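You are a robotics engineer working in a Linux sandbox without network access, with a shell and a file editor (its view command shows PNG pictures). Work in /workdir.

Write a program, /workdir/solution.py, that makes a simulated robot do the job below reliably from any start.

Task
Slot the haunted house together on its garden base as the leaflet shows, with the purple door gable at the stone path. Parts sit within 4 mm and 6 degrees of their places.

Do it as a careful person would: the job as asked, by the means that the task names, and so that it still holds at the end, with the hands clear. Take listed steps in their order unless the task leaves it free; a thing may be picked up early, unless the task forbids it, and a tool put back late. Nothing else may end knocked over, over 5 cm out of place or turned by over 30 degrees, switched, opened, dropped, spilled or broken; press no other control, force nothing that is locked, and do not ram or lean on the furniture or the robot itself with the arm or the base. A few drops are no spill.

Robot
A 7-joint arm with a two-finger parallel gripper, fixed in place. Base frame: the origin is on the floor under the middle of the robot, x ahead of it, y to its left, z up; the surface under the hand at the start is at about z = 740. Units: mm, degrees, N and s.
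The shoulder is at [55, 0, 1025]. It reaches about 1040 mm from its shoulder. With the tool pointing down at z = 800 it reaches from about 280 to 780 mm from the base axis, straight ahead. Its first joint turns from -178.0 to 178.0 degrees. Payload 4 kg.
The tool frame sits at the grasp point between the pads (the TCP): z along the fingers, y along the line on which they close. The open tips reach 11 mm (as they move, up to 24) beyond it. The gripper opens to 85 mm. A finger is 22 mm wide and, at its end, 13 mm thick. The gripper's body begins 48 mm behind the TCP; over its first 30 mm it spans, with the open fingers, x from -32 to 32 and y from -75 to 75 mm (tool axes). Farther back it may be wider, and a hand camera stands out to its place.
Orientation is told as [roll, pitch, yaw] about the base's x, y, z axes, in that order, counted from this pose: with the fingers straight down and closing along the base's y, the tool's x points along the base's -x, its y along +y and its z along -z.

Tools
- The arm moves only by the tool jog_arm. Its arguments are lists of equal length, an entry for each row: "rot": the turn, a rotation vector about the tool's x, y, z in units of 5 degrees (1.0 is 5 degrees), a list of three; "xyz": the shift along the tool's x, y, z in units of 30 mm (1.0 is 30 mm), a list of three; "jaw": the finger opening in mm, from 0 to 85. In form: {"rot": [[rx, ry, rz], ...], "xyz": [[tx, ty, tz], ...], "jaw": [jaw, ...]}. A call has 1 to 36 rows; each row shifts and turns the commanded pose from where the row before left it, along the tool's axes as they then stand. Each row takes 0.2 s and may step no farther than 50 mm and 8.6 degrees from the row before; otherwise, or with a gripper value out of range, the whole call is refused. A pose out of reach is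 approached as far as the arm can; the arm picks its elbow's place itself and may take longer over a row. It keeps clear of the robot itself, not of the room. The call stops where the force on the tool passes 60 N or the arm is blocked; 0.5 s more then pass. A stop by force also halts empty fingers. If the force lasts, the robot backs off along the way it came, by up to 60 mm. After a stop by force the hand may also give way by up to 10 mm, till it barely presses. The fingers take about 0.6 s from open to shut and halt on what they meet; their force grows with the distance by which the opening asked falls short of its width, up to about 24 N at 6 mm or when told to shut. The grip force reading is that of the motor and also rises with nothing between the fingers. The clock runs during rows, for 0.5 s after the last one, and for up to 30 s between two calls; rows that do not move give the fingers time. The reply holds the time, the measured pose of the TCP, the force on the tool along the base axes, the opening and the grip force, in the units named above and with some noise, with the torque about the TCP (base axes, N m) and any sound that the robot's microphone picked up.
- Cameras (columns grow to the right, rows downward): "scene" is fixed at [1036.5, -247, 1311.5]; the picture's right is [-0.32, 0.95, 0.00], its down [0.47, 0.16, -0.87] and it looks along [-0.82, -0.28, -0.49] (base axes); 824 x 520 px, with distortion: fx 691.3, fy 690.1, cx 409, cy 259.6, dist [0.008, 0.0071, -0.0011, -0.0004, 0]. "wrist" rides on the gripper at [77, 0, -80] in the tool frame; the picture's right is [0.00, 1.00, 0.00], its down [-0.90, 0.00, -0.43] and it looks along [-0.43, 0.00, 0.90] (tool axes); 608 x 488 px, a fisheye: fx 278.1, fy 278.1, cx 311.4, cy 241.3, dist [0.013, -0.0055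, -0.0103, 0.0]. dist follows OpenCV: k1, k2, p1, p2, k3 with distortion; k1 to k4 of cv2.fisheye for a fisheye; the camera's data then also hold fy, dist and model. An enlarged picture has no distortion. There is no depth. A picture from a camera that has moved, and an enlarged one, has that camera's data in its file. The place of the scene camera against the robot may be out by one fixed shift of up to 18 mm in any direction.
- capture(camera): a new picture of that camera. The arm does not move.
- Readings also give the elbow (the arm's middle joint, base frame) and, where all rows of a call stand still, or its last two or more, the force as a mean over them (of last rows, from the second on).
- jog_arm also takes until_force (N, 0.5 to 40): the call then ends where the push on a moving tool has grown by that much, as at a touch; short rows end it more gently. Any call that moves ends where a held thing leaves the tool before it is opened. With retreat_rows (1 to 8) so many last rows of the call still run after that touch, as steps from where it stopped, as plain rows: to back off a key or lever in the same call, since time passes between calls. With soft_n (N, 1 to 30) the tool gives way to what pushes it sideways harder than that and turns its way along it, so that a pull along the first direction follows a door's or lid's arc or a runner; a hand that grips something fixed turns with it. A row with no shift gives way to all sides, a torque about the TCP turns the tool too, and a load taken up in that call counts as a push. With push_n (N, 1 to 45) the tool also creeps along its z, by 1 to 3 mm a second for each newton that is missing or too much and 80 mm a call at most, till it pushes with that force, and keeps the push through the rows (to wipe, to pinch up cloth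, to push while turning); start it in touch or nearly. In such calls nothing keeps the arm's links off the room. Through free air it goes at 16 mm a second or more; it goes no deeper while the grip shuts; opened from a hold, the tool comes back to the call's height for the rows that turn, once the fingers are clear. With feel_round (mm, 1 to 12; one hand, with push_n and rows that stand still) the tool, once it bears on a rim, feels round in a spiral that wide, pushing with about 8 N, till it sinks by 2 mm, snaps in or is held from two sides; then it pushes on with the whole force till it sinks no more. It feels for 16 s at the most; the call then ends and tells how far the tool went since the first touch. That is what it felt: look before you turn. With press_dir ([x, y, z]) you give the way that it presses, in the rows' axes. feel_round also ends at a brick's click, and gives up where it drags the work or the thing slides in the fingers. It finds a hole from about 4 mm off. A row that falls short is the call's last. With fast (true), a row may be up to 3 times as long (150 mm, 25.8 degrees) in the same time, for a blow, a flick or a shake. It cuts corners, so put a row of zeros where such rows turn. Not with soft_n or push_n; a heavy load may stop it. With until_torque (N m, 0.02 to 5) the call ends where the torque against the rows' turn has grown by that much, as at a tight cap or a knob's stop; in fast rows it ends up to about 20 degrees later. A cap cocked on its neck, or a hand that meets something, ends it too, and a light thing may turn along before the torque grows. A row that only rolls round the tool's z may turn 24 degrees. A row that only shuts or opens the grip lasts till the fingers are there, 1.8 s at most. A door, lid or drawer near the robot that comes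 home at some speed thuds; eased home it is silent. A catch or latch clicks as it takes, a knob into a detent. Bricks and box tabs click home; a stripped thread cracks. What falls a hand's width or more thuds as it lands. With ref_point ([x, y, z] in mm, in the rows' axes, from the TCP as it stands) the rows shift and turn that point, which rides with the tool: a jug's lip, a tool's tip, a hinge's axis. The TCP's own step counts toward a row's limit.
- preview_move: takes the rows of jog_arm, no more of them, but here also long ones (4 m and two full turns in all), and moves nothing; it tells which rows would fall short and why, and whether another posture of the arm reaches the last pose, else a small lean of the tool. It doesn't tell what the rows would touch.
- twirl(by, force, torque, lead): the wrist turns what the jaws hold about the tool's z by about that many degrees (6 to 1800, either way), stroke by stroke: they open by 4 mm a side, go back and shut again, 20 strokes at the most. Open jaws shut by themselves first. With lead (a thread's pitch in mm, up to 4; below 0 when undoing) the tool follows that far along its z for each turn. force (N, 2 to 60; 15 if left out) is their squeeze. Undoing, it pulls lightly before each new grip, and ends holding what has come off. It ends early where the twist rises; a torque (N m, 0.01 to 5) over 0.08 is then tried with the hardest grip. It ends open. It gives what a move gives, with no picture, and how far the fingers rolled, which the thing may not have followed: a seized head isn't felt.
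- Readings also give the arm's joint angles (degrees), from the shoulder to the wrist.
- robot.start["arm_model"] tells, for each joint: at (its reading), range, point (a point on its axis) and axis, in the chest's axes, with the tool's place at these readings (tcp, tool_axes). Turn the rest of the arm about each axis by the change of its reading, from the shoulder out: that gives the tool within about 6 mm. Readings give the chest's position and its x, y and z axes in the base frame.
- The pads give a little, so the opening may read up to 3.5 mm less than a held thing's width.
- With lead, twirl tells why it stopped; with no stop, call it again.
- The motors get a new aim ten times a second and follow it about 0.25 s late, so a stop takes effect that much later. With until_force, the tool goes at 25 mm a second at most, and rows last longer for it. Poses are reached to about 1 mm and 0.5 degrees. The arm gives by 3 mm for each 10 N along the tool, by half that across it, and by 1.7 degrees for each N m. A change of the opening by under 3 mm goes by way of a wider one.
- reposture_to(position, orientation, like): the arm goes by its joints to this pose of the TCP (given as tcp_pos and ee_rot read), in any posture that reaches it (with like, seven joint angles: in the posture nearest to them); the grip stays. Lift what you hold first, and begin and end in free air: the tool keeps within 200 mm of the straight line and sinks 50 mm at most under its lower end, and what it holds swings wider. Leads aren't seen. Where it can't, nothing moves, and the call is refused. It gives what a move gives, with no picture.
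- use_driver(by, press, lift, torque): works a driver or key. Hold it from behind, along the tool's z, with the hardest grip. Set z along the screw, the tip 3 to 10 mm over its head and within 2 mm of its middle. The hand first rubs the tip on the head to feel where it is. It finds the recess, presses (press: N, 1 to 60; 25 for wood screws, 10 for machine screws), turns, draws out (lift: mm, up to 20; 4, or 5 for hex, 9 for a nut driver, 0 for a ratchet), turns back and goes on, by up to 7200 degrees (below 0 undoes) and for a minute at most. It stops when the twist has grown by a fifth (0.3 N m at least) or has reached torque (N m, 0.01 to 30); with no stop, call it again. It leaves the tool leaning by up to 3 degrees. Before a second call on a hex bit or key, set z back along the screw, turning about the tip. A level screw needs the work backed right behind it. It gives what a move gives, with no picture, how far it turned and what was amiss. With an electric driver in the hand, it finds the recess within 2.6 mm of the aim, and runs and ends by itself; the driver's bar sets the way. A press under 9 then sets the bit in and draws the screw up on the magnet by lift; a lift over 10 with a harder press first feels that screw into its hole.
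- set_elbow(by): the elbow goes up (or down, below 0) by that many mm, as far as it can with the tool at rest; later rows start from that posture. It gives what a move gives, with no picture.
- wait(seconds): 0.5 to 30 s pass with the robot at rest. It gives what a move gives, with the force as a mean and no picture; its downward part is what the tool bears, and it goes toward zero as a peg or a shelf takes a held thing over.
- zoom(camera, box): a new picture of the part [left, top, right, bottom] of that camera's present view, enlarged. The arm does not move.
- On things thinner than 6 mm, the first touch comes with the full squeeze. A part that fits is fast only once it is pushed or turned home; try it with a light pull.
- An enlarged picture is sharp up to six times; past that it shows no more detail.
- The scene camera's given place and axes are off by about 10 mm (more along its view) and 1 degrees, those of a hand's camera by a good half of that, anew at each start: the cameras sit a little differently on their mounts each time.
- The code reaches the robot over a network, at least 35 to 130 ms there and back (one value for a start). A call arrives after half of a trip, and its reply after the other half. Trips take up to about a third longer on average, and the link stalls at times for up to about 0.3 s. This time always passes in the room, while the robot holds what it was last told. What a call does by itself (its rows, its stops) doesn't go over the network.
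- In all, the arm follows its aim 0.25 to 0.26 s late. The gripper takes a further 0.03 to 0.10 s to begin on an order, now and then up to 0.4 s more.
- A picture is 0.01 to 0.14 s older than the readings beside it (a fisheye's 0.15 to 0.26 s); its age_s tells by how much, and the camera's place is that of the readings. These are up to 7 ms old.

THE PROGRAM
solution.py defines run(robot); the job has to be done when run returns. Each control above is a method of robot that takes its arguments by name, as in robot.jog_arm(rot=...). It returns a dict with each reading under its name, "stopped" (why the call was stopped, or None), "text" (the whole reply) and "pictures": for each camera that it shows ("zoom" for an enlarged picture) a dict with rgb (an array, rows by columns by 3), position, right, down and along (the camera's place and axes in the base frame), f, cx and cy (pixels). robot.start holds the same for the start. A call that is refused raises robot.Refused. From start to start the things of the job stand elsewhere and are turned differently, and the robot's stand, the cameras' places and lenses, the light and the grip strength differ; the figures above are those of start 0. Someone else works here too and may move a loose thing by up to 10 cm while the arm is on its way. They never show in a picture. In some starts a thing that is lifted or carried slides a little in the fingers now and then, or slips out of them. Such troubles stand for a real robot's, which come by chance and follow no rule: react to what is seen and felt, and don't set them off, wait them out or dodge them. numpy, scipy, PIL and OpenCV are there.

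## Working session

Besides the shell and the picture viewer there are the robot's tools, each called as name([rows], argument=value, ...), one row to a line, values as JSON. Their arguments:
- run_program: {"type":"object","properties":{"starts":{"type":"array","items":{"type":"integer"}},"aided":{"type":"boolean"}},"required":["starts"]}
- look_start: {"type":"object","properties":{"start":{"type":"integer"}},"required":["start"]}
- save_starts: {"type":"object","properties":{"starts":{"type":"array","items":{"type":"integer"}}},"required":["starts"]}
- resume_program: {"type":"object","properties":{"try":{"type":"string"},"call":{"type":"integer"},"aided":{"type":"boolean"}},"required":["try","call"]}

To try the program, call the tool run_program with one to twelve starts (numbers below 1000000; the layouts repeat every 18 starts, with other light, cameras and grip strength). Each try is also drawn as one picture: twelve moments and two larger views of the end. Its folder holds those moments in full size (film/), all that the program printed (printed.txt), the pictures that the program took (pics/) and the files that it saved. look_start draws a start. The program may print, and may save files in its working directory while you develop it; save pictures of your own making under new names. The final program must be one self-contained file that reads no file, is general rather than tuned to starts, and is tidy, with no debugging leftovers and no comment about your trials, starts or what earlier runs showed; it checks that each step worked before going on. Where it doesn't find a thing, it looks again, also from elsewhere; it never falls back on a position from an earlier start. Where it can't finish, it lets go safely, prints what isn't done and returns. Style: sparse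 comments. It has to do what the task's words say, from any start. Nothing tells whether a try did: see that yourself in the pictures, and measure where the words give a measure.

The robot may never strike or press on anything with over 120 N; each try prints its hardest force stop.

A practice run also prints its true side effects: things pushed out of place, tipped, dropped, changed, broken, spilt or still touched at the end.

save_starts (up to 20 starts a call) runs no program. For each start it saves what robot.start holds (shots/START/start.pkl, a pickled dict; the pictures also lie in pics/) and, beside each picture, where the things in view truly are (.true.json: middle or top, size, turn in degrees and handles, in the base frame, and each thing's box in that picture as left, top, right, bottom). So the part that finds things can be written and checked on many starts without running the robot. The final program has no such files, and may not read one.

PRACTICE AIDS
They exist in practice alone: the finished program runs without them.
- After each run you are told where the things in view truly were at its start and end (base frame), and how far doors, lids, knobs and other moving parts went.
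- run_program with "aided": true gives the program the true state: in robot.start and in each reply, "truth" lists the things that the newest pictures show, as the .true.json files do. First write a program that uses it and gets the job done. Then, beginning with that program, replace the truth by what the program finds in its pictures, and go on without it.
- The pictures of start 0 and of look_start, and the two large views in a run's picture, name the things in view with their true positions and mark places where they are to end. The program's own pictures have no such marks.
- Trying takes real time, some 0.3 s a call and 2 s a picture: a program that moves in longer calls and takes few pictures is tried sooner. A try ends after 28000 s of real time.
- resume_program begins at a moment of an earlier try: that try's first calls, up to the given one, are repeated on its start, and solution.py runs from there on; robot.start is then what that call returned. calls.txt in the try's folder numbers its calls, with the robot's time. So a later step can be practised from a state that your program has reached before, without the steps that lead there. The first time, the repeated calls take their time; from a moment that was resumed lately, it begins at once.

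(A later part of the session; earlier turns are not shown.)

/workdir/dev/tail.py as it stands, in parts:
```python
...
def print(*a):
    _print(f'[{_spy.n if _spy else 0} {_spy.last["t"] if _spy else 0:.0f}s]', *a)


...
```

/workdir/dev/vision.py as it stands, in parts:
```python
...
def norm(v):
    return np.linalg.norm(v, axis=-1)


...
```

run_program(starts=[0,9,15,10], aided=true)

```text
start 0: the program ran to its end; ended at 65 s after 30 calls; force stops 0; side effects: none; picture: runs/011_start0/film.png
truly, at the start (base frame, mm): garden base middle [325.0, -487.0, 748.0], turned 175.0 degrees; door gable middle [584.0, -518.0, 811.0], turned -150.0 degrees; window gable middle [102.0, -631.0, 811.0], turned 170.0 degrees; bare tree middle [115.0, -558.0, 796.0], turned 170.0 degrees; ghost middle [509.0, -389.0, 778.0], turned -150.0 degrees; house side middle [547.0, -454.0, 779.0], turned -150.0 degrees; house side middle [128.0, -484.0, 779.0], turned 170.0 degrees; house roof middle [334.0, -332.0, 789.0], turned 178.0 degrees; slotted block middle [115.0, -558.0, 748.0], turned 170.0 degrees; short leg middle [-204.0, -581.0, 775.0], turned 0.0 degrees; short leg middle [-204.0, -627.0, 775.0], turned 0.0 degrees; long leg middle [-196.0, -673.0, 777.0], turned 0.0 degrees; leg block middle [-200.0, -650.0, 751.0], turned 180.0 degrees; long leg middle [-196.0, -719.0, 777.0], turned 0.0 degrees
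truly, at the end (base frame, mm): garden base middle [325.0, -487.0, 748.0], turned 175.0 degrees; door gable middle [584.0, -518.0, 811.0], turned -150.0 degrees; window gable middle [344.0, -616.0, 751.0], turned 176.0 degrees; bare tree middle [115.0, -556.0, 796.0], turned 170.0 degrees; ghost middle [509.0, -389.0, 778.0], turned -150.0 degrees; house side middle [547.0, -454.0, 779.0], turned -150.0 degrees; house side middle [128.0, -482.0, 779.0], turned 170.0 degrees; house roof middle [334.0, -332.0, 789.0], turned 178.0 degrees; slotted block middle [547.0, -454.0, 748.0], turned -150.0 degrees; slotted block middle [115.0, -556.0, 748.0], turned 170.0 degrees; leaflet middle [398.0, -837.0, 873.0], turned 169.0 degrees; ball of twine middle [612.0, -631.0, 776.0], turned 164.0 degrees
[9 14s] calib 0.98 [0.1  0.17 0.18 0.   0.   0.13] [ 326.44 -487.8   755.15    0.      0.    175.46] [ 2.98  2.25 23.27 -0.24 -0.04 -0.4 ] [ 0.56 -1.05 -1.11] [ 0.09 -0.01  0.1 ]
[9 14s] find rack 0.48 0.70 [ 115.8 -559.2  755.1    0.     0.   170. ]
[9 14s] find rack 0.49 0.82 [ 547.8 -453.9  755.1   -0.    -0.  -149.9]
[9 14s] find roof 0.59 0.78 [ 334.2 -332.8  739.1    0.     0.   178.3]
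[9 14s] plan window gable cost 7 lean 0 stretch 650 634 twist 76 57
[11 28s]   relocate rack 0.90 [-0.2  -1.34  0.    0.    0.   -0.49]
[13 29s]   relocate rack 0.68 [ 0.37 -0.05  0.    0.    0.    0.32]
[17 36s]   grip 4.3 20.9 [-0.18  0.17  0.55  0.   -0.    0.08]
[18 36s]   hold 0.94 [0.05 0.08 0.2  0.03 0.05 0.07] [ 0.04 -0.3   0.72  0.33  0.15  0.18]
[18 36s]      truth: est-true [ 0.1 -0.9  1.2] tilt est/true 0.4 0 
[21 42s]   relocate base 0.98 [ 0.12 -0.05  0.    0.    0.    0.05]
[25 52s]   relocate base 0.98 [-0.18 -0.04  0.    0.    0.   -0.01]
[29 62s]   relocate base 0.99 [-0.11  0.02  0.    0.    0.   -0.  ]
[30 65s]     !! stopped in row 10: the held thing left the tool; the commanded pose is now the measured one
[30 65s]     !! 30 stopped in row 10: the held thing left the tool; the commanded pose is now the measured one
[30 65s] Not done: the arm was stopped in row 10: the held thing left the tool; the commanded pose is now the measured one
real 105 cpu 13

start 9: the program ran to its end; ended at 5 s after 8 calls; force stops 0; side effects: none; picture: runs/011_start9/film.png
truly, at the start (base frame, mm): garden base middle [574.0, -363.0, 748.0], turned -133.0 degrees; door gable middle [718.0, -223.0, 811.0], turned -154.0 degrees; window gable middle [466.0, -530.0, 811.0], turned -136.0 degrees; bare tree middle [414.0, -476.0, 796.0], turned -136.0 degrees; ghost middle [651.0, -89.0, 778.0], turned -154.0 degrees; house side middle [685.0, -156.0, 779.0], turned -154.0 degrees; house side middle [362.0, -422.0, 779.0], turned -136.0 degrees; house roof middle [441.0, -245.0, 789.0], turned -67.0 degrees; slotted block middle [685.0, -156.0, 748.0], turned -154.0 degrees; tea light middle [767.0, 60.0, 759.0], turned 45.0 degrees
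truly, at the end (base frame, mm): garden base middle [574.0, -363.0, 748.0], turned -133.0 degrees; door gable middle [718.0, -223.0, 811.0], turned -154.0 degrees; window gable middle [466.0, -530.0, 811.0], turned -136.0 degrees; bare tree middle [414.0, -476.0, 796.0], turned -136.0 degrees; ghost middle [651.0, -89.0, 778.0], turned -154.0 degrees; house side middle [685.0, -156.0, 779.0], turned -154.0 degrees; house side middle [362.0, -422.0, 779.0], turned -136.0 degrees; house roof middle [441.0, -245.0, 789.0], turned -67.0 degrees; slotted block middle [414.0, -476.0, 748.0], turned -136.0 degrees; slotted block middle [685.0, -156.0, 748.0], turned -154.0 degrees
[1 2s]     !! 1 out of reach, approached as far as the arm can: row 8 (row 8: joint 6, 7 at its end (1 is at the shoulder); short by 16.0 mm and 2.0 degrees)
[4 4s]     !! 4 out of reach, approached as far as the arm can: row 2 (row 2: joint 6, 7 at its end (1 is at the shoulder); short by 6.0 mm and 4.0 degrees)
[7 5s]     !! 7 out of reach, approached as far as the arm can: row 2 (row 2: joint 6, 7 at its end (1 is at the shoulder); short by 4.0 mm and 5.0 degrees)
Traceback (most recent call last):
  File "solution.py", line 984, in run
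    _run(_spy)
    ~~~~^^^^^^
  File "solution.py", line 900, in run
    job.build()
    ~~~~~~~~~^^
  File "solution.py", line 888, in build
    self.survey()
    ~~~~~~~~~~~^^
  File "solution.py", line 660, in survey
    self.overlook(centre, *station)
    ~~~~~~~~~~~~~^^^^^^^^^^^^^^^^^^
  File "solution.py", line 648, in overlook
    self.arm.travel(self.arm.drawn_in(raised(T, max(0, self.ceiling() - T[2, 3])), REACH - 30))
    ~~~~~~~~~~~~~~~^^^^^^^^^^^^^^^^^^^^^^^^^^^^^^^^^^^^^^^^^^^^^^^^^^^^^^^^^^^^^^^^^^^^^^^^^^^^
  File "solution.py", line 546, in travel
    self.follow([self.drawn_in(P, limit) for a, b in legs for P in self.path(a, b, 40)])
    ~~~~~~~~~~~^^^^^^^^^^^^^^^^^^^^^^^^^^^^^^^^^^^^^^^^^^^^^^^^^^^^^^^^^^^^^^^^^^^^^^^^^
  File "solution.py", line 533, in follow
    stop = self.jog(poses + poses[-1:])
  File "solution.py", line 503, in jog
    self.now = self.robot.jog_arm(rot=[(turn_of(s) / 5).tolist() for s in steps],
               ~~~~~~~~~~~~~~~~~~^^^^^^^^^^^^^^^^^^^^^^^^^^^^^^^^^^^^^^^^^^^^^^^^
  File "solution.py", line 918, in call
    r = getattr(self._r, name)(**kw)
Refused: row 1 steps farther than a row can; nothing moved

real 16 cpu 2

start 15: the program ran to its end; ended at 304 s after 159 calls; force stops 0; side effects: house side is still touched; picture: runs/011_start15/film.png
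truly, at the start (base frame, mm): garden base middle [262.0, -656.0, 748.0], turned -168.0 degrees; door gable middle [522.0, -638.0, 811.0], turned -161.0 degrees; window gable middle [50.0, -631.0, 811.0], turned 178.0 degrees; bare tree middle [53.0, -557.0, 796.0], turned 178.0 degrees; ghost middle [473.0, -496.0, 778.0], turned -161.0 degrees; house side middle [498.0, -567.0, 779.0], turned -161.0 degrees; house side middle [56.0, -482.0, 779.0], turned 178.0 degrees; house roof middle [242.0, -446.0, 789.0], turned -19.0 degrees; slotted block middle [53.0, -557.0, 748.0], turned 178.0 degrees
truly, at the end (base frame, mm): garden base middle [259.0, -626.0, 748.0], turned -168.0 degrees; door gable middle [282.0, -600.0, 811.0], turned -168.0 degrees; window gable middle [298.0, -674.0, 811.0], turned -168.0 degrees; bare tree middle [53.0, -556.0, 796.0], turned 178.0 degrees; ghost middle [464.0, -469.0, 778.0], turned -166.0 degrees; house side middle [249.0, -647.0, 883.0], turned 102.0 degrees; house side middle [57.0, -482.0, 779.0], turned 178.0 degrees; house roof middle [242.0, -446.0, 789.0], turned -19.0 degrees; leaflet middle [256.0, -899.0, 873.0], turned 173.0 degrees; slotted block middle [53.0, -556.0, 748.0], turned 178.0 degrees; slotted block middle [483.0, -541.0, 748.0], turned -166.0 degrees; ball of twine middle [547.0, -743.0, 776.0], turned 171.0 degrees
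 0 <<<<<
[128 238s]   seated True [-0.55  0.12  4.09  0.24 -0.36 -0.44]
[130 243s]   relocate base 0.82 [-0.17 -0.16  0.    0.    0.   -0.48]
[131 243s]   hold 1.00 [0.07 0.13 0.44 0.03 0.06 0.14] [ 0.56  0.16 -4.45 -0.09  0.4  -0.05]
[131 243s]      truth: est-true [-0.8 -0.2 -0.8] tilt est/true 0.2 0 
[132 246s]   entry [-0.39  1.57 83.55] [ 0.15  0.04 -0.01]
[134 254s]   down True [ 0.49  1.39 -0.25  0.15  0.04  0.09] [0.5, 0.4, 0.8]
[135 254s]   relocate base 0.64 [ 0.11 -1.59  0.    0.    0.   -0.58]
[136 254s]   hold 1.00 [0.07 0.18 0.46 0.03 0.07 0.2 ] [-0.22 -0.33  4.2   0.1  -0.37  0.18]
[136 254s]      truth: est-true [-1.3  0.5  3.7] tilt est/true 0.4 0 <<<<<
[136 254s]   seated True [-1.47  0.73  3.95  0.25 -0.33  0.85]
[138 259s]   relocate base 0.81 [0.92 1.37 0.   0.   0.   0.51]
[139 259s]   hold 1.00 [0.07 0.13 0.43 0.03 0.06 0.14] [ 0.42  0.14 -4.14 -0.08  0.27 -0.07]
[139 259s]      truth: est-true [-0.4  0.3 -0.4] tilt est/true 0.2 0 
[140 261s]   entry [ 0.15 -1.92 82.71] [ 0.17 -0.16  0.16]
[142 269s]   down False [-0.33 -1.23 -0.28  0.17 -0.06  0.16] [-0.9, 0.7, 3.2]
[144 273s]   relocate base 0.86 [-1.33 -0.02  0.    0.    0.   -0.05]
[145 273s]   hold 1.00 [0.07 0.13 0.43 0.03 0.06 0.14] [ 0.15  0.06 -0.22 -0.02  0.03 -0.07]
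[145 273s]      truth: est-true [ 0.2 -0.3 -0.6] tilt est/true 0.2 0 
[146 275s]   entry [ 0.    0.12 84.1 ] [ 0.15 -0.13  0.15]
[148 284s]   down True [-0.19  0.24 -0.5   0.15 -0.03  0.25] [0.0, -0.4, -0.2]
[149 284s]   relocate base 0.93 [0.18 0.11 0.   0.   0.   0.2 ]
[150 284s]   hold 1.00 [0.07 0.16 0.47 0.03 0.07 0.17] [-0.78 -0.2   4.98  0.09 -0.16  0.  ]
[150 284s]      truth: est-true [-1.   0.   4.3] tilt est/true 0.3 0 <<<<<
[150 284s]   seated True [-0.82 -0.08  4.48  0.24 -0.18  0.05]
[152 289s]   relocate base 0.89 [0.03 0.25 0.   0.   0.   0.13]
[153 289s]   hold 0.97 [0.07 0.13 0.43 0.03 0.06 0.14] [ 0.9   0.18 -4.86 -0.06  0.13  0.04]
[153 289s]      truth: est-true [-0.5  0.5 -0.3] tilt est/true 0.2 0 
[154 291s]   entry [ 0.13 -0.11 82.52] [ 0.17 -0.16 -0.14]
[156 300s]   down True [-0.17  0.44 -0.08  0.17 -0.06 -0.04] [0.8, -0.1, 0.7]
[157 300s]   relocate base 0.90 [ 0.18 -0.07  0.    0.    0.    0.09]
[158 300s]   hold 1.00 [0.07 0.18 0.45 0.03 0.06 0.2 ] [-0.9  -0.06  4.39  0.09 -0.13 -0.07]
[158 300s]      truth: est-true [-0.5  0.2  4.1] tilt est/true 0.3 0 <<<<<
[158 300s]   seated True [-1.12  0.22  4.31  0.26 -0.19 -0.2 ]
[159 304s] Not done: the side would not go in
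real 456 cpu 27

start 10: the program ran to its end; ended at 429 s after 283 calls; force stops 0; side effects: house tree is still touched; house roof is still touched; picture: runs/011_start10/film.png
truly, at the start (base frame, mm): garden base middle [189.0, -659.0, 748.0], turned -91.0 degrees; door gable middle [375.0, -615.0, 811.0], turned 151.0 degrees; window gable middle [20.0, -620.0, 811.0], turned -177.0 degrees; bare tree middle [16.0, -545.0, 796.0], turned -177.0 degrees; ghost middle [447.0, -484.0, 778.0], turned 151.0 degrees; house side middle [411.0, -550.0, 779.0], turned 151.0 degrees; house side middle [12.0, -470.0, 779.0], turned -177.0 degrees; house roof middle [209.0, -436.0, 789.0], turned 11.0 degrees; slotted block middle [411.0, -550.0, 748.0], turned 151.0 degrees
truly, at the end (base frame, mm): garden base middle [191.0, -683.0, 748.0], turned -93.0 degrees; door gable middle [173.0, -654.0, 811.0], turned -92.0 degrees; window gable middle [248.0, -657.0, 811.0], turned -92.0 degrees; bare tree middle [218.0, -751.0, 805.0], turned -92.0 degrees; ghost middle [141.0, -740.0, 778.0], turned -93.0 degrees; house side middle [212.0, -613.0, 791.0], turned 178.0 degrees; house side middle [209.0, -697.0, 791.0], turned -2.0 degrees; house roof middle [211.0, -655.0, 861.0], turned 88.0 degrees; leaflet middle [228.0, -922.0, 873.0], turned -167.0 degrees; slotted block middle [410.0, -551.0, 748.0], turned 152.0 degrees; slotted block middle [17.0, -547.0, 748.0], turned -176.0 degrees; ball of twine middle [551.0, -754.0, 776.0], turned 165.0 degrees
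 390s]      truth: est-true [-0.1  0.8 14.7] tilt est/true 0.5 1 <<<<<
[247 391s]   entry [-0.36 -0.27  2.85] [-0.16 -0.2  -0.09]
[248 393s]   down True [-0.2  -0.13 14.35 -0.16 -0.1   0.01] [0.3, 0.1, 0.4]
[250 394s]   relocate base 0.79 [0.18 0.4  0.   0.   0.   0.08]
[251 394s]   hold 0.49 [0.13 0.09 0.43 0.07 0.11 0.23] [-1.1   0.2  -3.83 -0.04 -0.63  0.03]
[251 394s]      truth: est-true [-1.9  0.9 10.2] tilt est/true 0.8 1 <<<<<
[253 397s]   entry [-0.17  0.65  2.32] [-0.01 -0.34 -0.08]
[254 398s]   down True [-0.64  0.35 10.62 -0.01 -0.34 -0.08] [-0.1, -0.3, 1.4]
[256 400s]   relocate base 0.79 [0.98 0.82 0.   0.   0.   0.24]
[257 400s]   hold 0.53 [0.19 0.1  0.55 0.08 0.2  0.18] [-2.96 -0.03  4.26  0.1   3.5   0.18]
[257 400s]      truth: est-true [-3.1  0.8 14.3] tilt est/true 3.2 1 <<<<<
[258 402s]   entry [-0.18 -0.42  3.48] [ 0.06  0.16 -0.04]
[259 403s]   down True [-0.25 -0.43 14.98  0.06  0.16 -0.04] [0.0, -0.3, 1.0]
[261 405s]   relocate base 0.74 [ 4.89  0.24  0.    0.    0.   -0.4 ]
[262 405s]   hold 0.52 [0.23 0.09 0.64 0.07 0.24 0.2 ] [ 0.24  0.16  0.17 -0.04 -0.02  0.01]
[262 405s]      truth: est-true [-3.5  0.7 14.9] tilt est/true 0.0 2 <<<<<
[264 408s]   entry [-0.52  1.19  3.55] [-0.08  0.14  0.33]
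[265 409s]   down True [-0.59  1.21 15.05 -0.08  0.14  0.33] [-0.5, -0.3, 0.2]
[267 411s]   relocate base 0.76 [4.36 1.01 0.   0.   0.   0.2 ]
[268 411s]   hold 0.51 [0.22 0.18 0.6  0.13 0.23 0.2 ] [-0.32  0.01 -0.    0.31 -0.01  0.23]
[268 411s]      truth: est-true [-3.4  1.5 14.3] tilt est/true 0.3 2 <<<<<
[271 414s]   entry [-0.09 -2.13  3.75] [ 0.14  0.03 -0.17]
[272 416s]   down True [ 0.02 -2.25 15.25  0.14  0.03 -0.17] [0.1, -0.7, -0.6]
[274 418s]   relocate base 0.77 [ 4.41 -1.27  0.    0.    0.   -1.01]
[275 418s]   hold 0.50 [0.27 0.19 0.67 0.14 0.28 0.2 ] [-0.02  0.13 -0.78 -0.04 -0.03  0.11]
[275 418s]      truth: est-true [-3.5  1.1 13.5] tilt est/true 0.1 2 <<<<<
[276 420s]   entry [-0.24 -0.06  2.97] [0.29 0.19 0.12]
[277 422s]   down True [ 0.19 -0.72 14.27  0.19 -0.01  0.19] [1.0, 0.2, 1.3]
[279 424s]   relocate base 0.73 [ 5.   -0.39  0.    0.    0.   -0.58]
[280 424s]   hold 0.50 [0.2  0.16 0.49 0.12 0.16 0.17] [ 0.27  0.1   0.75  0.12 -0.13  0.08]
[280 424s]      truth: est-true [-3.2  1.  14.1] tilt est/true 0.4 2 <<<<<
[281 426s]   entry [-0.2  -0.46  3.41] [ 0.22 -0.04  0.21]
[282 427s]   down True [-0.51 -0.41 14.91  0.22 -0.04  0.31] [0.0, -0.5, 1.2]
[283 429s] Not done: the tree would not go in
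real 726 cpu 37
```

```bash
cd /workdir && cut -c1-150 runs/011_start15/printed.txt | sed -n '1,100p'
```

```text
[9 16s] calib 0.9 [0.14 0.04 0.18 0.   0.   0.13] [ 261.12 -656.29  756.45   -0.     -0.   -168.07] [-2.19  5.29 -1.3   0.57 -0.49  0.59] [-0.96  0.11
[9 16s] find rack 0.43 0.83 [  51.9 -556.9  756.5    0.     0.   177.6]
[9 16s] find rack 0.42 0.81 [ 497.  -566.7  756.5   -0.    -0.  -161.2]
[9 16s] find roof 0.59 0.86 [ 241.4 -445.6  740.5    0.     0.   -19.3]
[9 16s] plan window gable cost 388 lean 28 stretch 653 749 twist 89 83
[9 16s] slide base [-3.9 29.1  0. ] [-0. 10. 24.  9. -9. 90.]
[11 30s]   relocate base 0.99 [-0.03  0.04  0.    0.    0.    0.02]
[13 33s]   relocate base 0.99 [ 0.15 -0.04  0.    0.    0.   -0.  ]
[18 47s]   relocate base 0.99 [-0.2  -0.14  0.    0.    0.    0.38]
[18 47s] plan window gable cost 56 lean 12 stretch 648 724 twist 89 83
[20 51s]   relocate rack 0.91 [-0.74 -0.08  0.    0.    0.    0.04]
[22 53s]   relocate rack 0.93 [0.19 0.29 0.   0.   0.   0.01]
[27 60s]   grip 3.8 26.1 [ 0.05 -0.66  0.39  0.13  0.1   0.31]
[28 60s]   hold 0.88 [0.12 0.1  0.65 0.05 0.09 0.1 ] [ 0.69  0.47  0.01  0.04 -0.57  0.09]
[28 60s]      truth: est-true [-0.2  0.8  0. ] tilt est/true 0.6 0 
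[31 67s]   relocate base 0.98 [ 0.02  0.36  0.    0.    0.   -0.04]
[33 73s]   relocate base 0.97 [-0.12 -0.04  0.    0.    0.    0.  ]
[34 73s]   hold 0.98 [0.15 0.15 0.81 0.07 0.14 0.12] [-0.52 -0.12  1.56  0.    0.66 -0.01]
[34 73s]      truth: est-true [-0.2  0.3  1.2] tilt est/true 1.0 1 
[38 78s]   entry [-0.4  -0.63  2.97] [ 0.04 -0.12  0.1 ]
[39 81s]   down True [ 0.28 -0.83  1.77  0.04 -0.02  0.1 ] [0.8, 0.6, -0.2]
[40 81s]   relocate base 0.96 [ 0.04 -0.57  0.    0.    0.    0.13]
[41 81s]   hold 0.98 [0.09 0.1  0.42 0.05 0.08 0.1 ] [-0.12  0.03 -1.49 -0.04  0.    0.02]
[41 81s]      truth: est-true [-0.3  0.5  0.3] tilt est/true 0.0 0 
[41 81s]   seated True [ 0.25 -0.16  0.28 -0.   -0.02 -0.  ]
[45 87s]   relocate base 0.78 [ 0.3  -0.84  0.    0.    0.   -0.06]
[46 87s]   check 0.91 [0.1  0.24 0.79 0.09 0.11 0.17] [ 0.11  0.46  0.27  0.15 -0.09  0.03]
[46 87s] plan door gable cost 518 lean 32 stretch 761 645 twist 73 82
[46 87s] slide rack [-16.4  37.    0. ] [ -0. -37.  25.   0.   0.  90.]
[48 92s]   relocate rack 0.92 [0.73 0.63 0.   0.   0.   0.03]
[50 97s]   relocate rack 0.84 [-0.39 -0.04  0.    0.    0.   -0.02]
[55 112s]   relocate rack 0.13 [-0.81  3.31  0.    0.    0.   -1.74]
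[56 112s] find rack 0.42 0.86 [ 482.  -540.8  756.5   -0.    -0.  -165.3]
[56 112s] plan door gable cost 66 lean 32 stretch 720 645 twist 69 82
[58 119s]   relocate rack 0.88 [ 0.48  0.66  0.    0.    0.   -0.  ]
[60 121s]   relocate rack 0.87 [-0.23 -0.2   0.    0.    0.    0.06]
[65 128s]   grip 3.9 25.8 [-0.75 -0.81  1.14 -0.2   0.   -0.01]
[66 128s]   hold 1.00 [0.36 0.21 0.61 0.1  0.23 0.12] [ 0.49  0.27  0.49 -0.18 -0.24 -0.17]
[66 128s]      truth: est-true [0.6 0.7 0.5] tilt est/true 0.2 0 
[69 134s]   relocate base 0.82 [-0.1   0.32  0.    0.    0.   -0.05]
[71 140s]   relocate base 0.90 [ 0.34  0.03  0.    0.    0.   -0.13]
[72 140s]   hold 0.95 [0.38 0.21 0.63 0.1  0.24 0.12] [-1.02  0.28  0.63 -0.06 -0.06 -0.04]
[72 140s]      truth: est-true [0.6 0.  1.1] tilt est/true 0.3 0 
[77 146s]   entry [ 0.01 -0.15  2.71] [ 0.1 -0.3 -0.1]
[78 150s]   down True [-0.34  0.4   1.11  0.1  -0.3  -0.1 ] [0.5, 0.6, -0.8]
[79 150s]   relocate base 0.87 [-0.06 -0.29  0.    0.    0.    0.07]
[80 150s]   hold 0.94 [0.38 0.21 0.62 0.1  0.24 0.12] [ 1.11 -0.07 -0.3   0.14  0.01  0.14]
[80 150s]      truth: est-true [0.7 0.1 0.8] tilt est/true 0.4 0 
[80 150s]   seated True [ 0.82  0.65  0.81  0.24 -0.29 -0.03]
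[84 156s]   relocate base 0.75 [-0.22  0.07  0.    0.    0.    0.11]
[85 156s]   check 0.95 [0.16 0.3  0.8  0.11 0.12 0.24] [ 0.72  0.69 -0.02 -0.01 -0.01 -0.06]
[85 156s] plan side cost 4 lean 0 stretch 693 682 twist 67 -4
[87 159s]   relocate rack 0.85 [ 0.64  0.18  0.    0.    0.   -0.27]
[89 163s]   relocate rack 0.86 [-0.03 -0.22  0.    0.    0.    0.06]
[91 167s]   grip 3.9 26.0 [ 0.28 -0.62 -0.83 -0.1  -0.1   0.18]
[92 167s]   hold 1.00 [0.26 0.14 0.63 0.04 0.26 0.14] [-1.35  0.45  3.62  0.11 -0.31 -0.07]
[92 167s]      truth: est-true [-0.6  0.2  2.4] tilt est/true 0.4 0 <<<<<
[95 175s]   relocate base 0.83 [-0.32 -0.02  0.    0.    0.   -0.06]
[97 178s]   relocate base 0.84 [0.46 0.32 0.   0.   0.   0.01]
[98 178s]   hold 0.96 [0.07 0.13 0.44 0.03 0.06 0.14] [ 0.34 -0.16 -3.08 -0.11  0.31  0.18]
[98 178s]      truth: est-true [-0.5 -0.1 -1.3] tilt est/true 0.6 1 
[101 182s]   entry [-0.53 -0.27 83.13] [ 0.2  -0.1   0.21]
[103 190s]   down True [-0.15  0.13 -0.26  0.2   0.    0.21] [-0.2, 0.0, 0.7]
[104 190s]   relocate base 0.88 [-0.21  0.31  0.    0.    0.    0.37]
[105 190s]   hold 1.00 [0.07 0.18 0.48 0.03 0.07 0.2 ] [-0.78 -0.16  4.28  0.05 -0.19  0.12]
[105 190s]      truth: est-true [-1.2 -0.1  3.8] tilt est/true 0.3 0 <<<<<
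[105 190s]   seated True [-0.53  0.28  4.01  0.25 -0.19 -0.04]
[107 195s]   relocate base 0.87 [-0.25 -0.43  0.    0.    0.   -0.5 ]
[108 195s]   hold 1.00 [0.07 0.13 0.42 0.03 0.06 0.14] [ 0.62  0.04 -4.64 -0.08  0.21 -0.15]
[108 195s]      truth: est-true [-0.7  0.2 -0.7] tilt est/true 0.2 0 
[109 198s]   entry [ 0.43  0.17 82.28] [ 0.16 -0.08 -0.2 ]
[111 206s]   down False [ 0.39  0.05 -0.72  0.16  0.02 -0.1 ] [0.2, -0.4, 1.4]
[113 210s]   relocate base 0.84 [ 0.1  -0.49  0.    0.    0.   -0.14]
[114 210s]   hold 0.99 [0.07 0.13 0.43 0.03 0.06 0.14] [ 0.38  0.31  0.21  0.01  0.03 -0.1 ]
[114 210s]      truth: est-true [ 0.5  0.5 -0.3] tilt est/true 0.2 0 
[117 214s]   entry [ 0.39  0.89 82.79] [ 0.17  0.05 -0.15]
[119 222s]   down False [-0.33  0.84 -0.41  0.17  0.05 -0.05] [0.8, 0.7, 1.4]
[121 227s]   relocate base 0.82 [ 0.42 -0.43  0.    0.    0.   -0.09]
[122 227s]   hold 1.00 [0.07 0.13 0.43 0.03 0.06 0.14] [ 0.06 -0.19  0.04 -0.01 -0.09  0.15]
[122 227s]      truth: est-true [-0.3  0.6 -0.7] tilt est/true 0.2 0 
[124 230s]   entry [-0.43 -1.29 84.13] [ 0.16 -0.04  0.09]
[126 238s]   down True [-0.13 -0.84 -0.47  0.16 -0.04  0.09] [-0.1, -0.3, -0.3]
[127 238s]   relocate base 0.89 [-0.94  0.58  0.    0.    0.    0.46]
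[128 238s]   hold 1.00 [0.07 0.17 0.47 0.03 0.07 0.19] [-1.11 -0.11  4.56  0.08 -0.32 -0.07]
[128 238s]      truth: est-true [-1.2  0.4  3.9] tilt est/true 0.4 0 <<<<<
[128 238s]   seated True [-0.55  0.12  4.09  0.24 -0.36 -0.44]
[130 243s]   relocate base 0.82 [-0.17 -0.16  0.    0.    0.   -0.48]
[131 243s]   hold 1.00 [0.07 0.13 0.44 0.03 0.06 0.14] [ 0.56  0.16 -4.45 -0.09  0.4  -0.05]
[131 243s]      truth: est-true [-0.8 -0.2 -0.8] tilt est/true 0.2 0 
[132 246s]   entry [-0.39  1.57 83.55] [ 0.15  0.04 -0.01]
[134 254s]   down True [ 0.49  1.39 -0.25  0.15  0.04  0.09] [0.5, 0.4, 0.8]
[135 254s]   relocate base 0.64 [ 0.11 -1.59  0.    0.    0.   -0.58]
[136 254s]   hold 1.00 [0.07 0.18 0.46 0.03 0.07 0.2 ] [-0.22 -0.33  4.2   0.1  -0.37  0.18]
[136 254s]      truth: est-true [-1.3  0.5  3.7] tilt est/true 0.4 0 <<<<<
[136 254s]   seated True [-1.47  0.73  3.95  0.25 -0.33  0.85]
[138 259s]   relocate base 0.81 [0.92 1.37 0.   0.   0.   0.51]
[139 259s]   hold 1.00 [0.07 0.13 0.43 0.03 0.06 0.14] [ 0.42  0.14 -4.14 -0.08  0.27 -0.07]
[139 259s]      truth: est-true [-0.4  0.3 -0.4] tilt est/true 0.2 0 
[140 261s]   entry [ 0.15 -1.92 82.71] [ 0.17 -0.16  0.16]
[142 269s]   down False [-0.33 -1.23 -0.28  0.17 -0.06  0.16] [-0.9, 0.7, 3.2]
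```

```bash
cd /workdir && cut -c1-150 runs/011_start10/printed.txt | grep -E 'plan|<<<|down|seated|check|!!|slide|grip|find' | head -120
```

```text
[9 16s] find rack 0.45 0.77 [  14.1 -548.4  755.7   -0.    -0.  -175.9]
[9 16s] find rack 0.41 0.80 [ 409.9 -547.1  755.7    0.     0.   151.9]
[9 16s] find roof 0.62 0.74 [ 206.9 -436.5  739.7    0.     0.    12.3]
[9 16s] plan window gable cost 5 lean 0 stretch 640 673 twist -82 -16
[19 42s]   grip 3.9 32.1 [-0.14 -0.27 -0.38 -0.2  -0.1  -0.2 ]
[30 62s]   down False [ 0.54  0.2  -0.6  -0.04 -0.09 -0.06] [-0.6, 1.6, 3.8]
[37 71s]   down False [ 0.26  0.21 -0.62 -0.13 -0.07 -0.11] [0.0, 1.4, 2.5]
[42 77s]   down True [ 0.58  1.27 10.68 -0.04 -0.02 -0.06] [-0.4, -0.4, -0.1]
[47 84s]   down False [ 0.22 -0.33 -0.86 -0.16 -0.09  0.03] [0.4, 1.0, 3.0]
[52 90s]   down True [ 0.63  2.22 10.71  0.   -0.    0.11] [-0.1, 0.3, 0.1]
[61 100s]   down True [-0.31 -1.46 -0.14 -0.03  0.01  0.06] [-0.6, -0.6, 0.4]
[63 100s]   seated True [ 0.09 -0.23 -0.61  0.01 -0.02 -0.04]
[68 106s]   check 0.95 [0.06 0.06 0.14 0.04 0.06 0.04] [ 0.05  0.11 -0.14  0.17 -0.11 -0.1 ]
[68 106s] plan door gable cost 22 lean -4 stretch 686 678 twist -145 -9
[74 117s]   grip 3.9 31.9 [ 0.36  0.74  0.5  -0.    0.2  -0.03]
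[85 138s]   down False [-0.43 -0.42  0.01 -0.04  0.04  0.17] [-0.5, 0.5, 3.0]
[91 147s]   down True [-0.41 -0.01 -0.51 -0.02  0.11  0.41] [0.2, 0.5, 0.9]
[93 147s]   seated True [-0.36 -0.21 -0.24 -0.05  0.11  0.38]
[98 153s]   check 0.96 [0.06 0.07 0.12 0.05 0.06 0.04] [-0.11  0.14 -0.12  0.12 -0.12  0.23]
[98 153s] plan side cost 5 lean 0 stretch 660 617 twist 30 76
[106 167s]   grip 4.0 31.9 [-0.56 -0.55 -0.38  0.    0.   -0.12]
[121 191s]   down True [-0.22 -0.47 -0.47 -0.14  0.01  0.31] [-0.4, -0.2, 1.1]
[123 191s]   seated True [ 0.22 -0.05  0.18 -0.08 -0.07  0.25]
[128 197s]   check 0.94 [0.1  0.11 0.5  0.07 0.08 0.06] [ 0.14 -0.22 -0.1  -0.17 -0.02  0.16]
[128 197s] plan side cost 27 lean 0 stretch 485 698 twist -80 78
[136 214s]   grip 3.9 31.5 [ 0.17 -0.36  0.02 -0.1  -0.1  -0.15]
[149 241s]   down True [-0.34  0.05  0.57 -0.09 -0.15  0.28] [-0.4, -0.3, 0.4]
[151 241s]   seated True [-0.43 -0.39 -0.06 -0.08 -0.13  0.39]
[156 247s]   check 0.85 [0.12 0.25 0.85 0.15 0.1  0.06] [-0.75 -0.28  0.    0.1   0.05  0.2 ]
[156 247s] plan roof cost 5 lean 0 stretch 476 675 twist 84 -13
[161 253s] find roof 0.58 0.94 [ 148.9 -426.6  739.7   -0.    -0.  -165.4]
[161 253s] plan roof cost 5 lean 0 stretch 452 675 twist -87 -13
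[169 270s]   grip 19.5 36.4 [ 0.06  0.47 -1.08  0.1  -0.2   0.1 ]
[181 288s]   down True [-0.39  0.5   0.2   0.19 -0.01 -0.15] [-0.2, -0.2, -0.4]
[183 288s]   seated True [-0.33  0.21 -0.62  0.15 -0.31 -0.02]
[188 293s]   check 0.92 [0.05 0.07 0.1  0.05 0.05 0.05] [-0.18 -0.17 -0.05 -0.13 -0.13  0.13]
[188 293s] plan ghost cost 49 lean 8 stretch 664 687 twist -156 -6
[196 310s]   grip 3.8 32.4 [ 0.42 -0.6  -0.42 -0.21 -0.    0.08]
[203 326s]      truth: est-true [1.  1.  2.6] tilt est/true 0.2 0 <<<<<
[209 335s]   down True [-0.92  0.15  2.7  -0.07 -0.09 -0.08] [0.3, -0.3, 0.2]
[216 344s]   down True [-0.46  0.53  0.34  0.24  0.18 -0.39] [-0.4, -0.1, 0.6]
[218 344s]   seated True [-0.62  0.08  0.22  0.22  1.04 -0.14]
[223 351s]   check 0.81 [0.11 0.09 0.38 0.08 0.12 0.08] [-0.11  0.01 -0.17 -0.03 -0.13  0.11]
[223 351s] plan tree cost 17 lean 12 stretch 552 686 twist -81 -12
[229 364s]   grip 4.3 32.8 [-0.08  0.92  0.62  0.08 -0.3   0.11]
[230 364s]      truth: est-true [1.1 1.4 2.7] tilt est/true 1.0 0 <<<<<
[236 378s]      truth: est-true [-4.2  1.5 27. ] tilt est/true 4.6 0 <<<<<
[240 385s]     !! stopped in row 4: the arm was blocked; the commanded pose is now the measured one
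[243 388s]   down True [ 0.05  0.26 13.98  0.28 -0.08 -0.15] [1.5, -0.1, -0.2]
[246 390s]      truth: est-true [-0.1  0.8 14.7] tilt est/true 0.5 1 <<<<<
[248 393s]   down True [-0.2  -0.13 14.35 -0.16 -0.1   0.01] [0.3, 0.1, 0.4]
[251 394s]      truth: est-true [-1.9  0.9 10.2] tilt est/true 0.8 1 <<<<<
[254 398s]   down True [-0.64  0.35 10.62 -0.01 -0.34 -0.08] [-0.1, -0.3, 1.4]
[257 400s]      truth: est-true [-3.1  0.8 14.3] tilt est/true 3.2 1 <<<<<
[259 403s]   down True [-0.25 -0.43 14.98  0.06  0.16 -0.04] [0.0, -0.3, 1.0]
[262 405s]      truth: est-true [-3.5  0.7 14.9] tilt est/true 0.0 2 <<<<<
[265 409s]   down True [-0.59  1.21 15.05 -0.08  0.14  0.33] [-0.5, -0.3, 0.2]
[268 411s]      truth: est-true [-3.4  1.5 14.3] tilt est/true 0.3 2 <<<<<
[272 416s]   down True [ 0.02 -2.25 15.25  0.14  0.03 -0.17] [0.1, -0.7, -0.6]
[275 418s]      truth: est-true [-3.5  1.1 13.5] tilt est/true 0.1 2 <<<<<
[277 422s]   down True [ 0.19 -0.72 14.27  0.19 -0.01  0.19] [1.0, 0.2, 1.3]
[280 424s]      truth: est-true [-3.2  1.  14.1] tilt est/true 0.4 2 <<<<<
[282 427s]   down True [-0.51 -0.41 14.91  0.22 -0.04  0.31] [0.0, -0.5, 1.2]
```

View /workdir/runs/011_start0/film.png

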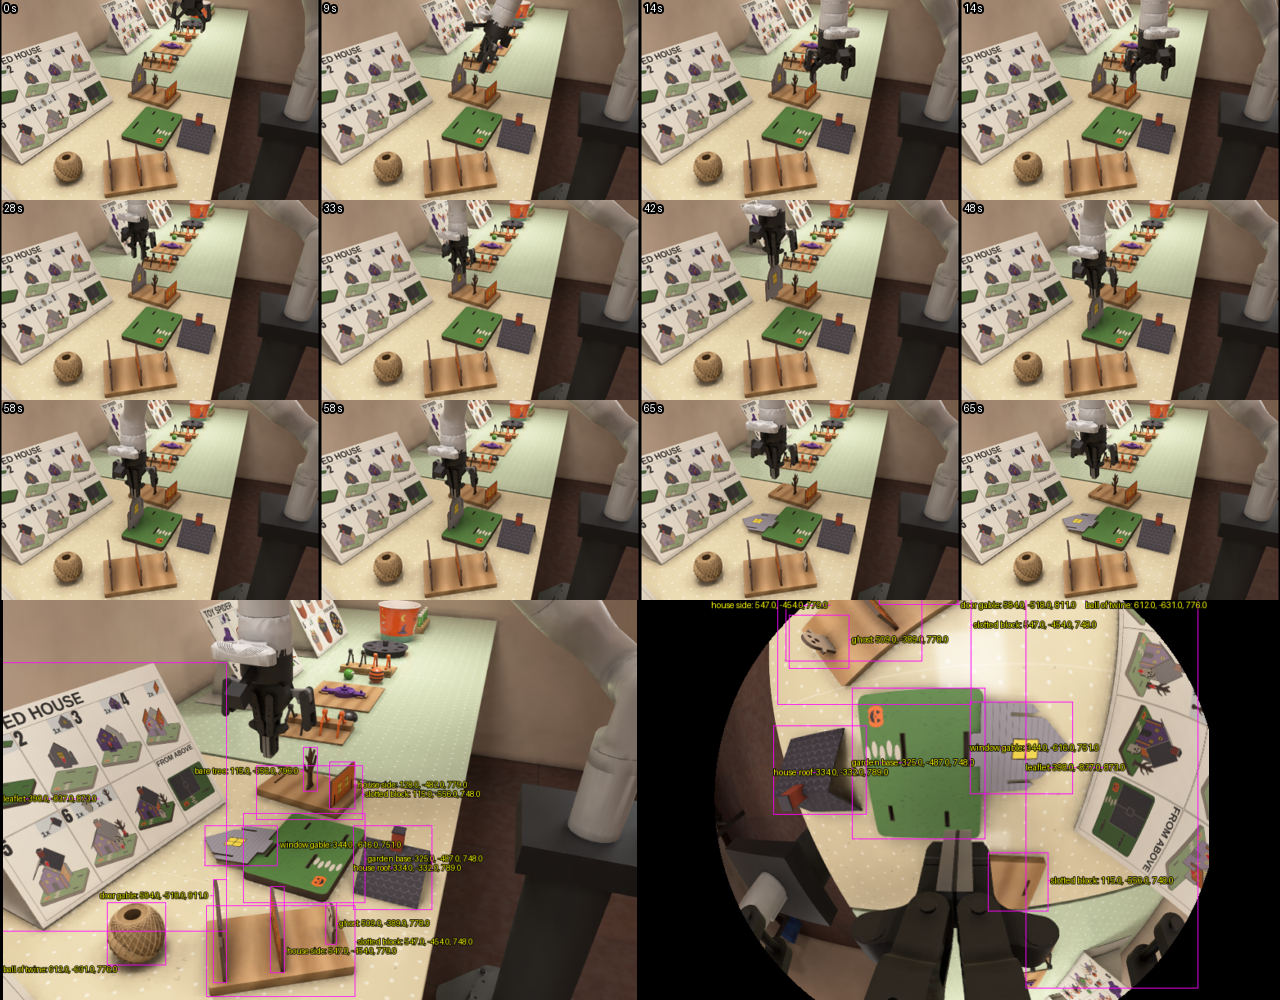

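```bash
cd /workdir && cat > dev/slip.py <<'E'
import pickle,sys,numpy as np
from scipy.spatial.transform import Rotation as R
np.set_printoptions(suppress=True,linewidth=200)
def trace(d,only=False):
    L=pickle.load(open(d+'/log.pkl','rb')); prev=None
    for e in L:
        r=e['last']
        if e['name']!='jog_arm' or not e['truth']: continue
        if e['kw']['jaw'][-1]>0: prev=None; continue
        M=R.from_euler('xyz',r['ee_rot'],degrees=True).as_matrix()@np.diag([-1,1,-1])
        ts=[t for t in e['truth'] if t['name'] in('window gable','door gable','house side','bare tree','ghost','house roof')]
        if not ts: continue
        t=min(ts,key=lambda t:np.linalg.norm(np.array(t['centre'])-r['tcp_pos']))
        rel=(np.array(t['centre'])-r['tcp_pos'])@M
        if np.linalg.norm(rel)>120 or r['opening']<1: rel=rel*np.nan
        ch=prev is not None and np.linalg.norm(rel-prev)>2.2
        if not only or ch: print(d[5:],e['n'],r['t'],t['name'],rel.round(1),'tilt',t['tilt'],'z',r['tcp_pos'][2],'open',r['opening'],r['gripper_force'],r['contact_force'],len(e['kw']['jaw']),'uf' if 'until_force' in e['kw'] else '', '<<< %s'%(rel-prev).round(1) if ch else '', (r['stopped'] or '')[:40])
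        prev=rel
if __name__=='__main__':
    only=sys.argv[1]=='-c'
    for d in sys.argv[1+only:]: trace(d,only)
E
python3 dev/slip.py runs/011_start0; python3 dev/slip.py runs/011_start10 | tail -45 | head -22; python3 dev/slip.py -c runs/011_start10 runs/011_start15 runs/009_start7
```

```text
011_start0 17 36.1 window gable [ 0.2  0.3 44.7] tilt 0 z 855.7 open 4.3 20.9 [0.5, -1.3, 0.6] 1   
011_start0 19 38.0 window gable [-1.6 -0.  62.7] tilt 0 z 873.7 open 4.3 20.5 [0.6, -0.4, -0.1] 5 uf <<< [-1.8 -0.3 18. ] 
011_start0 20 42.4 window gable [-1.8  0.3 68.3] tilt 1 z 1002.3 open 4.3 20.0 [-0.8, 0.5, -0.4] 19  <<< [-0.1  0.3  5.6] 
011_start0 22 48.2 window gable [-1.1  0.  67.9] tilt 1 z 890.9 open 4.3 20.1 [0.3, 0.4, 0.1] 25 uf  stopped in row 24: the force on the tool
011_start0 23 50.8 window gable [-0.7 -0.3 67.7] tilt 1 z 1002.7 open 4.3 20.6 [-0.6, 0.3, -0.5] 10   
011_start0 24 52.2 window gable [-0.7 -0.2 67.8] tilt 1 z 1002.8 open 4.3 20.4 [-0.5, -0.5, -0.2] 4   
011_start0 26 58.1 window gable [-1.5 -0.3 67.9] tilt 1 z 890.9 open 4.3 20.4 [0.0, -0.5, 0.4] 25 uf  stopped in row 24: the force on the tool
011_start0 27 60.7 window gable [-1.5 -0.4 68. ] tilt 1 z 1003.0 open 4.3 20.0 [-0.7, -0.9, -0.3] 10   
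011_start0 28 62.1 window gable [-1.4  0.5 68. ] tilt 1 z 1003.0 open 4.3 20.3 [-0.6, 0.0, -0.3] 4   
011_start0 30 65.0 window gable [nan nan nan] tilt 98 z 961.0 open 0.0 19.1 [0.5, 0.2, -0.1] 25 uf  stopped in row 10: the held thing left t
011_start10 207 331.0 ghost [-4.1  0.5 22.9] tilt 0 z 812.2 open 3.8 31.7 [0.3, 0.3, 0.9] 2   
011_start10 208 332.7 ghost [-3.1  0.  22.4] tilt 0 z 811.6 open 3.8 31.8 [-0.9, -0.9, 0.1] 2   
011_start10 209 335.4 ghost [-3.6 -0.2 22.7] tilt 0 z 801.0 open 3.8 32.5 [0.3, -0.3, 0.2] 11 uf  stopped in row 10: the force on the tool
011_start10 210 337.3 ghost [-3.5  0.  22.5] tilt 0 z 821.8 open 3.8 31.9 [-0.7, 0.2, 0.7] 7   
011_start10 213 339.2 ghost [-3.2  0.3 23.3] tilt 0 z 815.5 open 3.8 31.8 [0.0, 0.0, -0.4] 4   
011_start10 214 340.2 ghost [-3.2  0.2 22.6] tilt 0 z 815.8 open 3.8 32.4 [0.1, 0.2, 0.4] 2   
011_start10 215 341.1 ghost [-3.2  0.2 22.5] tilt 0 z 815.7 open 3.8 32.0 [0.3, 0.3, 0.0] 2   
011_start10 216 344.3 ghost [-3.7 -0.  22.8] tilt 1 z 801.1 open 3.8 32.1 [-0.4, -0.1, 0.6] 12 uf  stopped in row 12: the force on the tool
011_start10 229 363.7 bare tree [-4.1  0.2 20.9] tilt 0 z 817.3 open 4.3 32.8 [-0.6, 1.1, 0.9] 1   
011_start10 231 365.4 bare tree [-3.9 -0.5 20.6] tilt 0 z 834.0 open 4.3 32.7 [-0.1, -0.5, 0.1] 5 uf  
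011_start10 232 370.8 bare tree [-4.   0.  21.1] tilt 1 z 993.5 open 4.3 32.6 [-0.3, -0.2, -1.0] 24   
011_start10 234 378.2 bare tree [-7.7  0.7 43.1] tilt 0 z 839.7 open 4.3 33.0 [-2.0, 1.1, 3.0] 32 uf <<< [-3.6  0.7 21.9] 
011_start10 237 380.0 bare tree [-9.1  0.6 42.3] tilt 0 z 839.1 open 4.3 32.7 [-1.8, 2.3, 13.4] 4   
011_start10 238 381.3 bare tree [-10.5   0.5  41.7] tilt 1 z 838.9 open 4.3 32.8 [-1.8, 6.8, 25.7] 4   
011_start10 239 382.7 bare tree [-10.8   0.7  39.6] tilt 3 z 838.0 open 4.3 32.4 [-2.3, 5.3, 34.7] 4   
011_start10 240 384.6 bare tree [-7.3  0.1 29.6] tilt 1 z 826.4 open 4.3 32.0 [-0.3, 2.7, 3.4] 4  <<< [  3.5  -0.7 -10.1] stopped in row 4: the arm was blocked; t
011_start10 241 385.6 bare tree [-7.4  0.2 29.6] tilt 1 z 826.5 open 4.3 32.6 [-0.6, -2.0, 0.5] 2   
011_start10 242 386.5 bare tree [-7.1 -0.1 29.6] tilt 1 z 826.4 open 4.3 32.6 [0.6, -0.8, 0.2] 2   
011_start10 243 387.9 bare tree [-7.2 -0.1 29.7] tilt 1 z 826.5 open 4.3 32.1 [1.5, -0.1, -0.2] 12 uf  stopped in row 4: the force on the tool 
011_start10 244 389.5 bare tree [-7.5 -0.  29.8] tilt 1 z 835.7 open 4.3 32.0 [0.3, -0.6, -0.5] 5   
011_start10 247 391.2 bare tree [-7.1 -0.3 29.7] tilt 1 z 826.5 open 4.3 32.0 [-0.8, 1.1, 0.7] 4   
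011_start10 248 392.6 bare tree [-7.3 -0.2 29.7] tilt 1 z 826.5 open 4.3 32.0 [0.3, 0.1, 0.4] 12 uf  stopped in row 4: the force on the tool 
011_start10 139 223.9 house side [ 1.3  0.1 36.3] tilt 1 z 959.3 open 3.9 32.1 [-0.3, -0.8, 0.5] 36  <<< [ 0.8 -0.4  5.4] 
011_start10 172 277.3 house roof [ 1.6 -0.3 52.2] tilt 0 z 988.2 open 19.5 35.9 [-0.6, 0.7, -0.6] 22  <<< [ 0.7 -0.5  5.8] 
011_start10 234 378.2 bare tree [-7.7  0.7 43.1] tilt 0 z 839.7 open 4.3 33.0 [-2.0, 1.1, 3.0] 32 uf <<< [-3.6  0.7 21.9] 
011_start10 240 384.6 bare tree [-7.3  0.1 29.6] tilt 1 z 826.4 open 4.3 32.0 [-0.3, 2.7, 3.4] 4  <<< [  3.5  -0.7 -10.1] stopped in row 4: the arm was blocked; t
```

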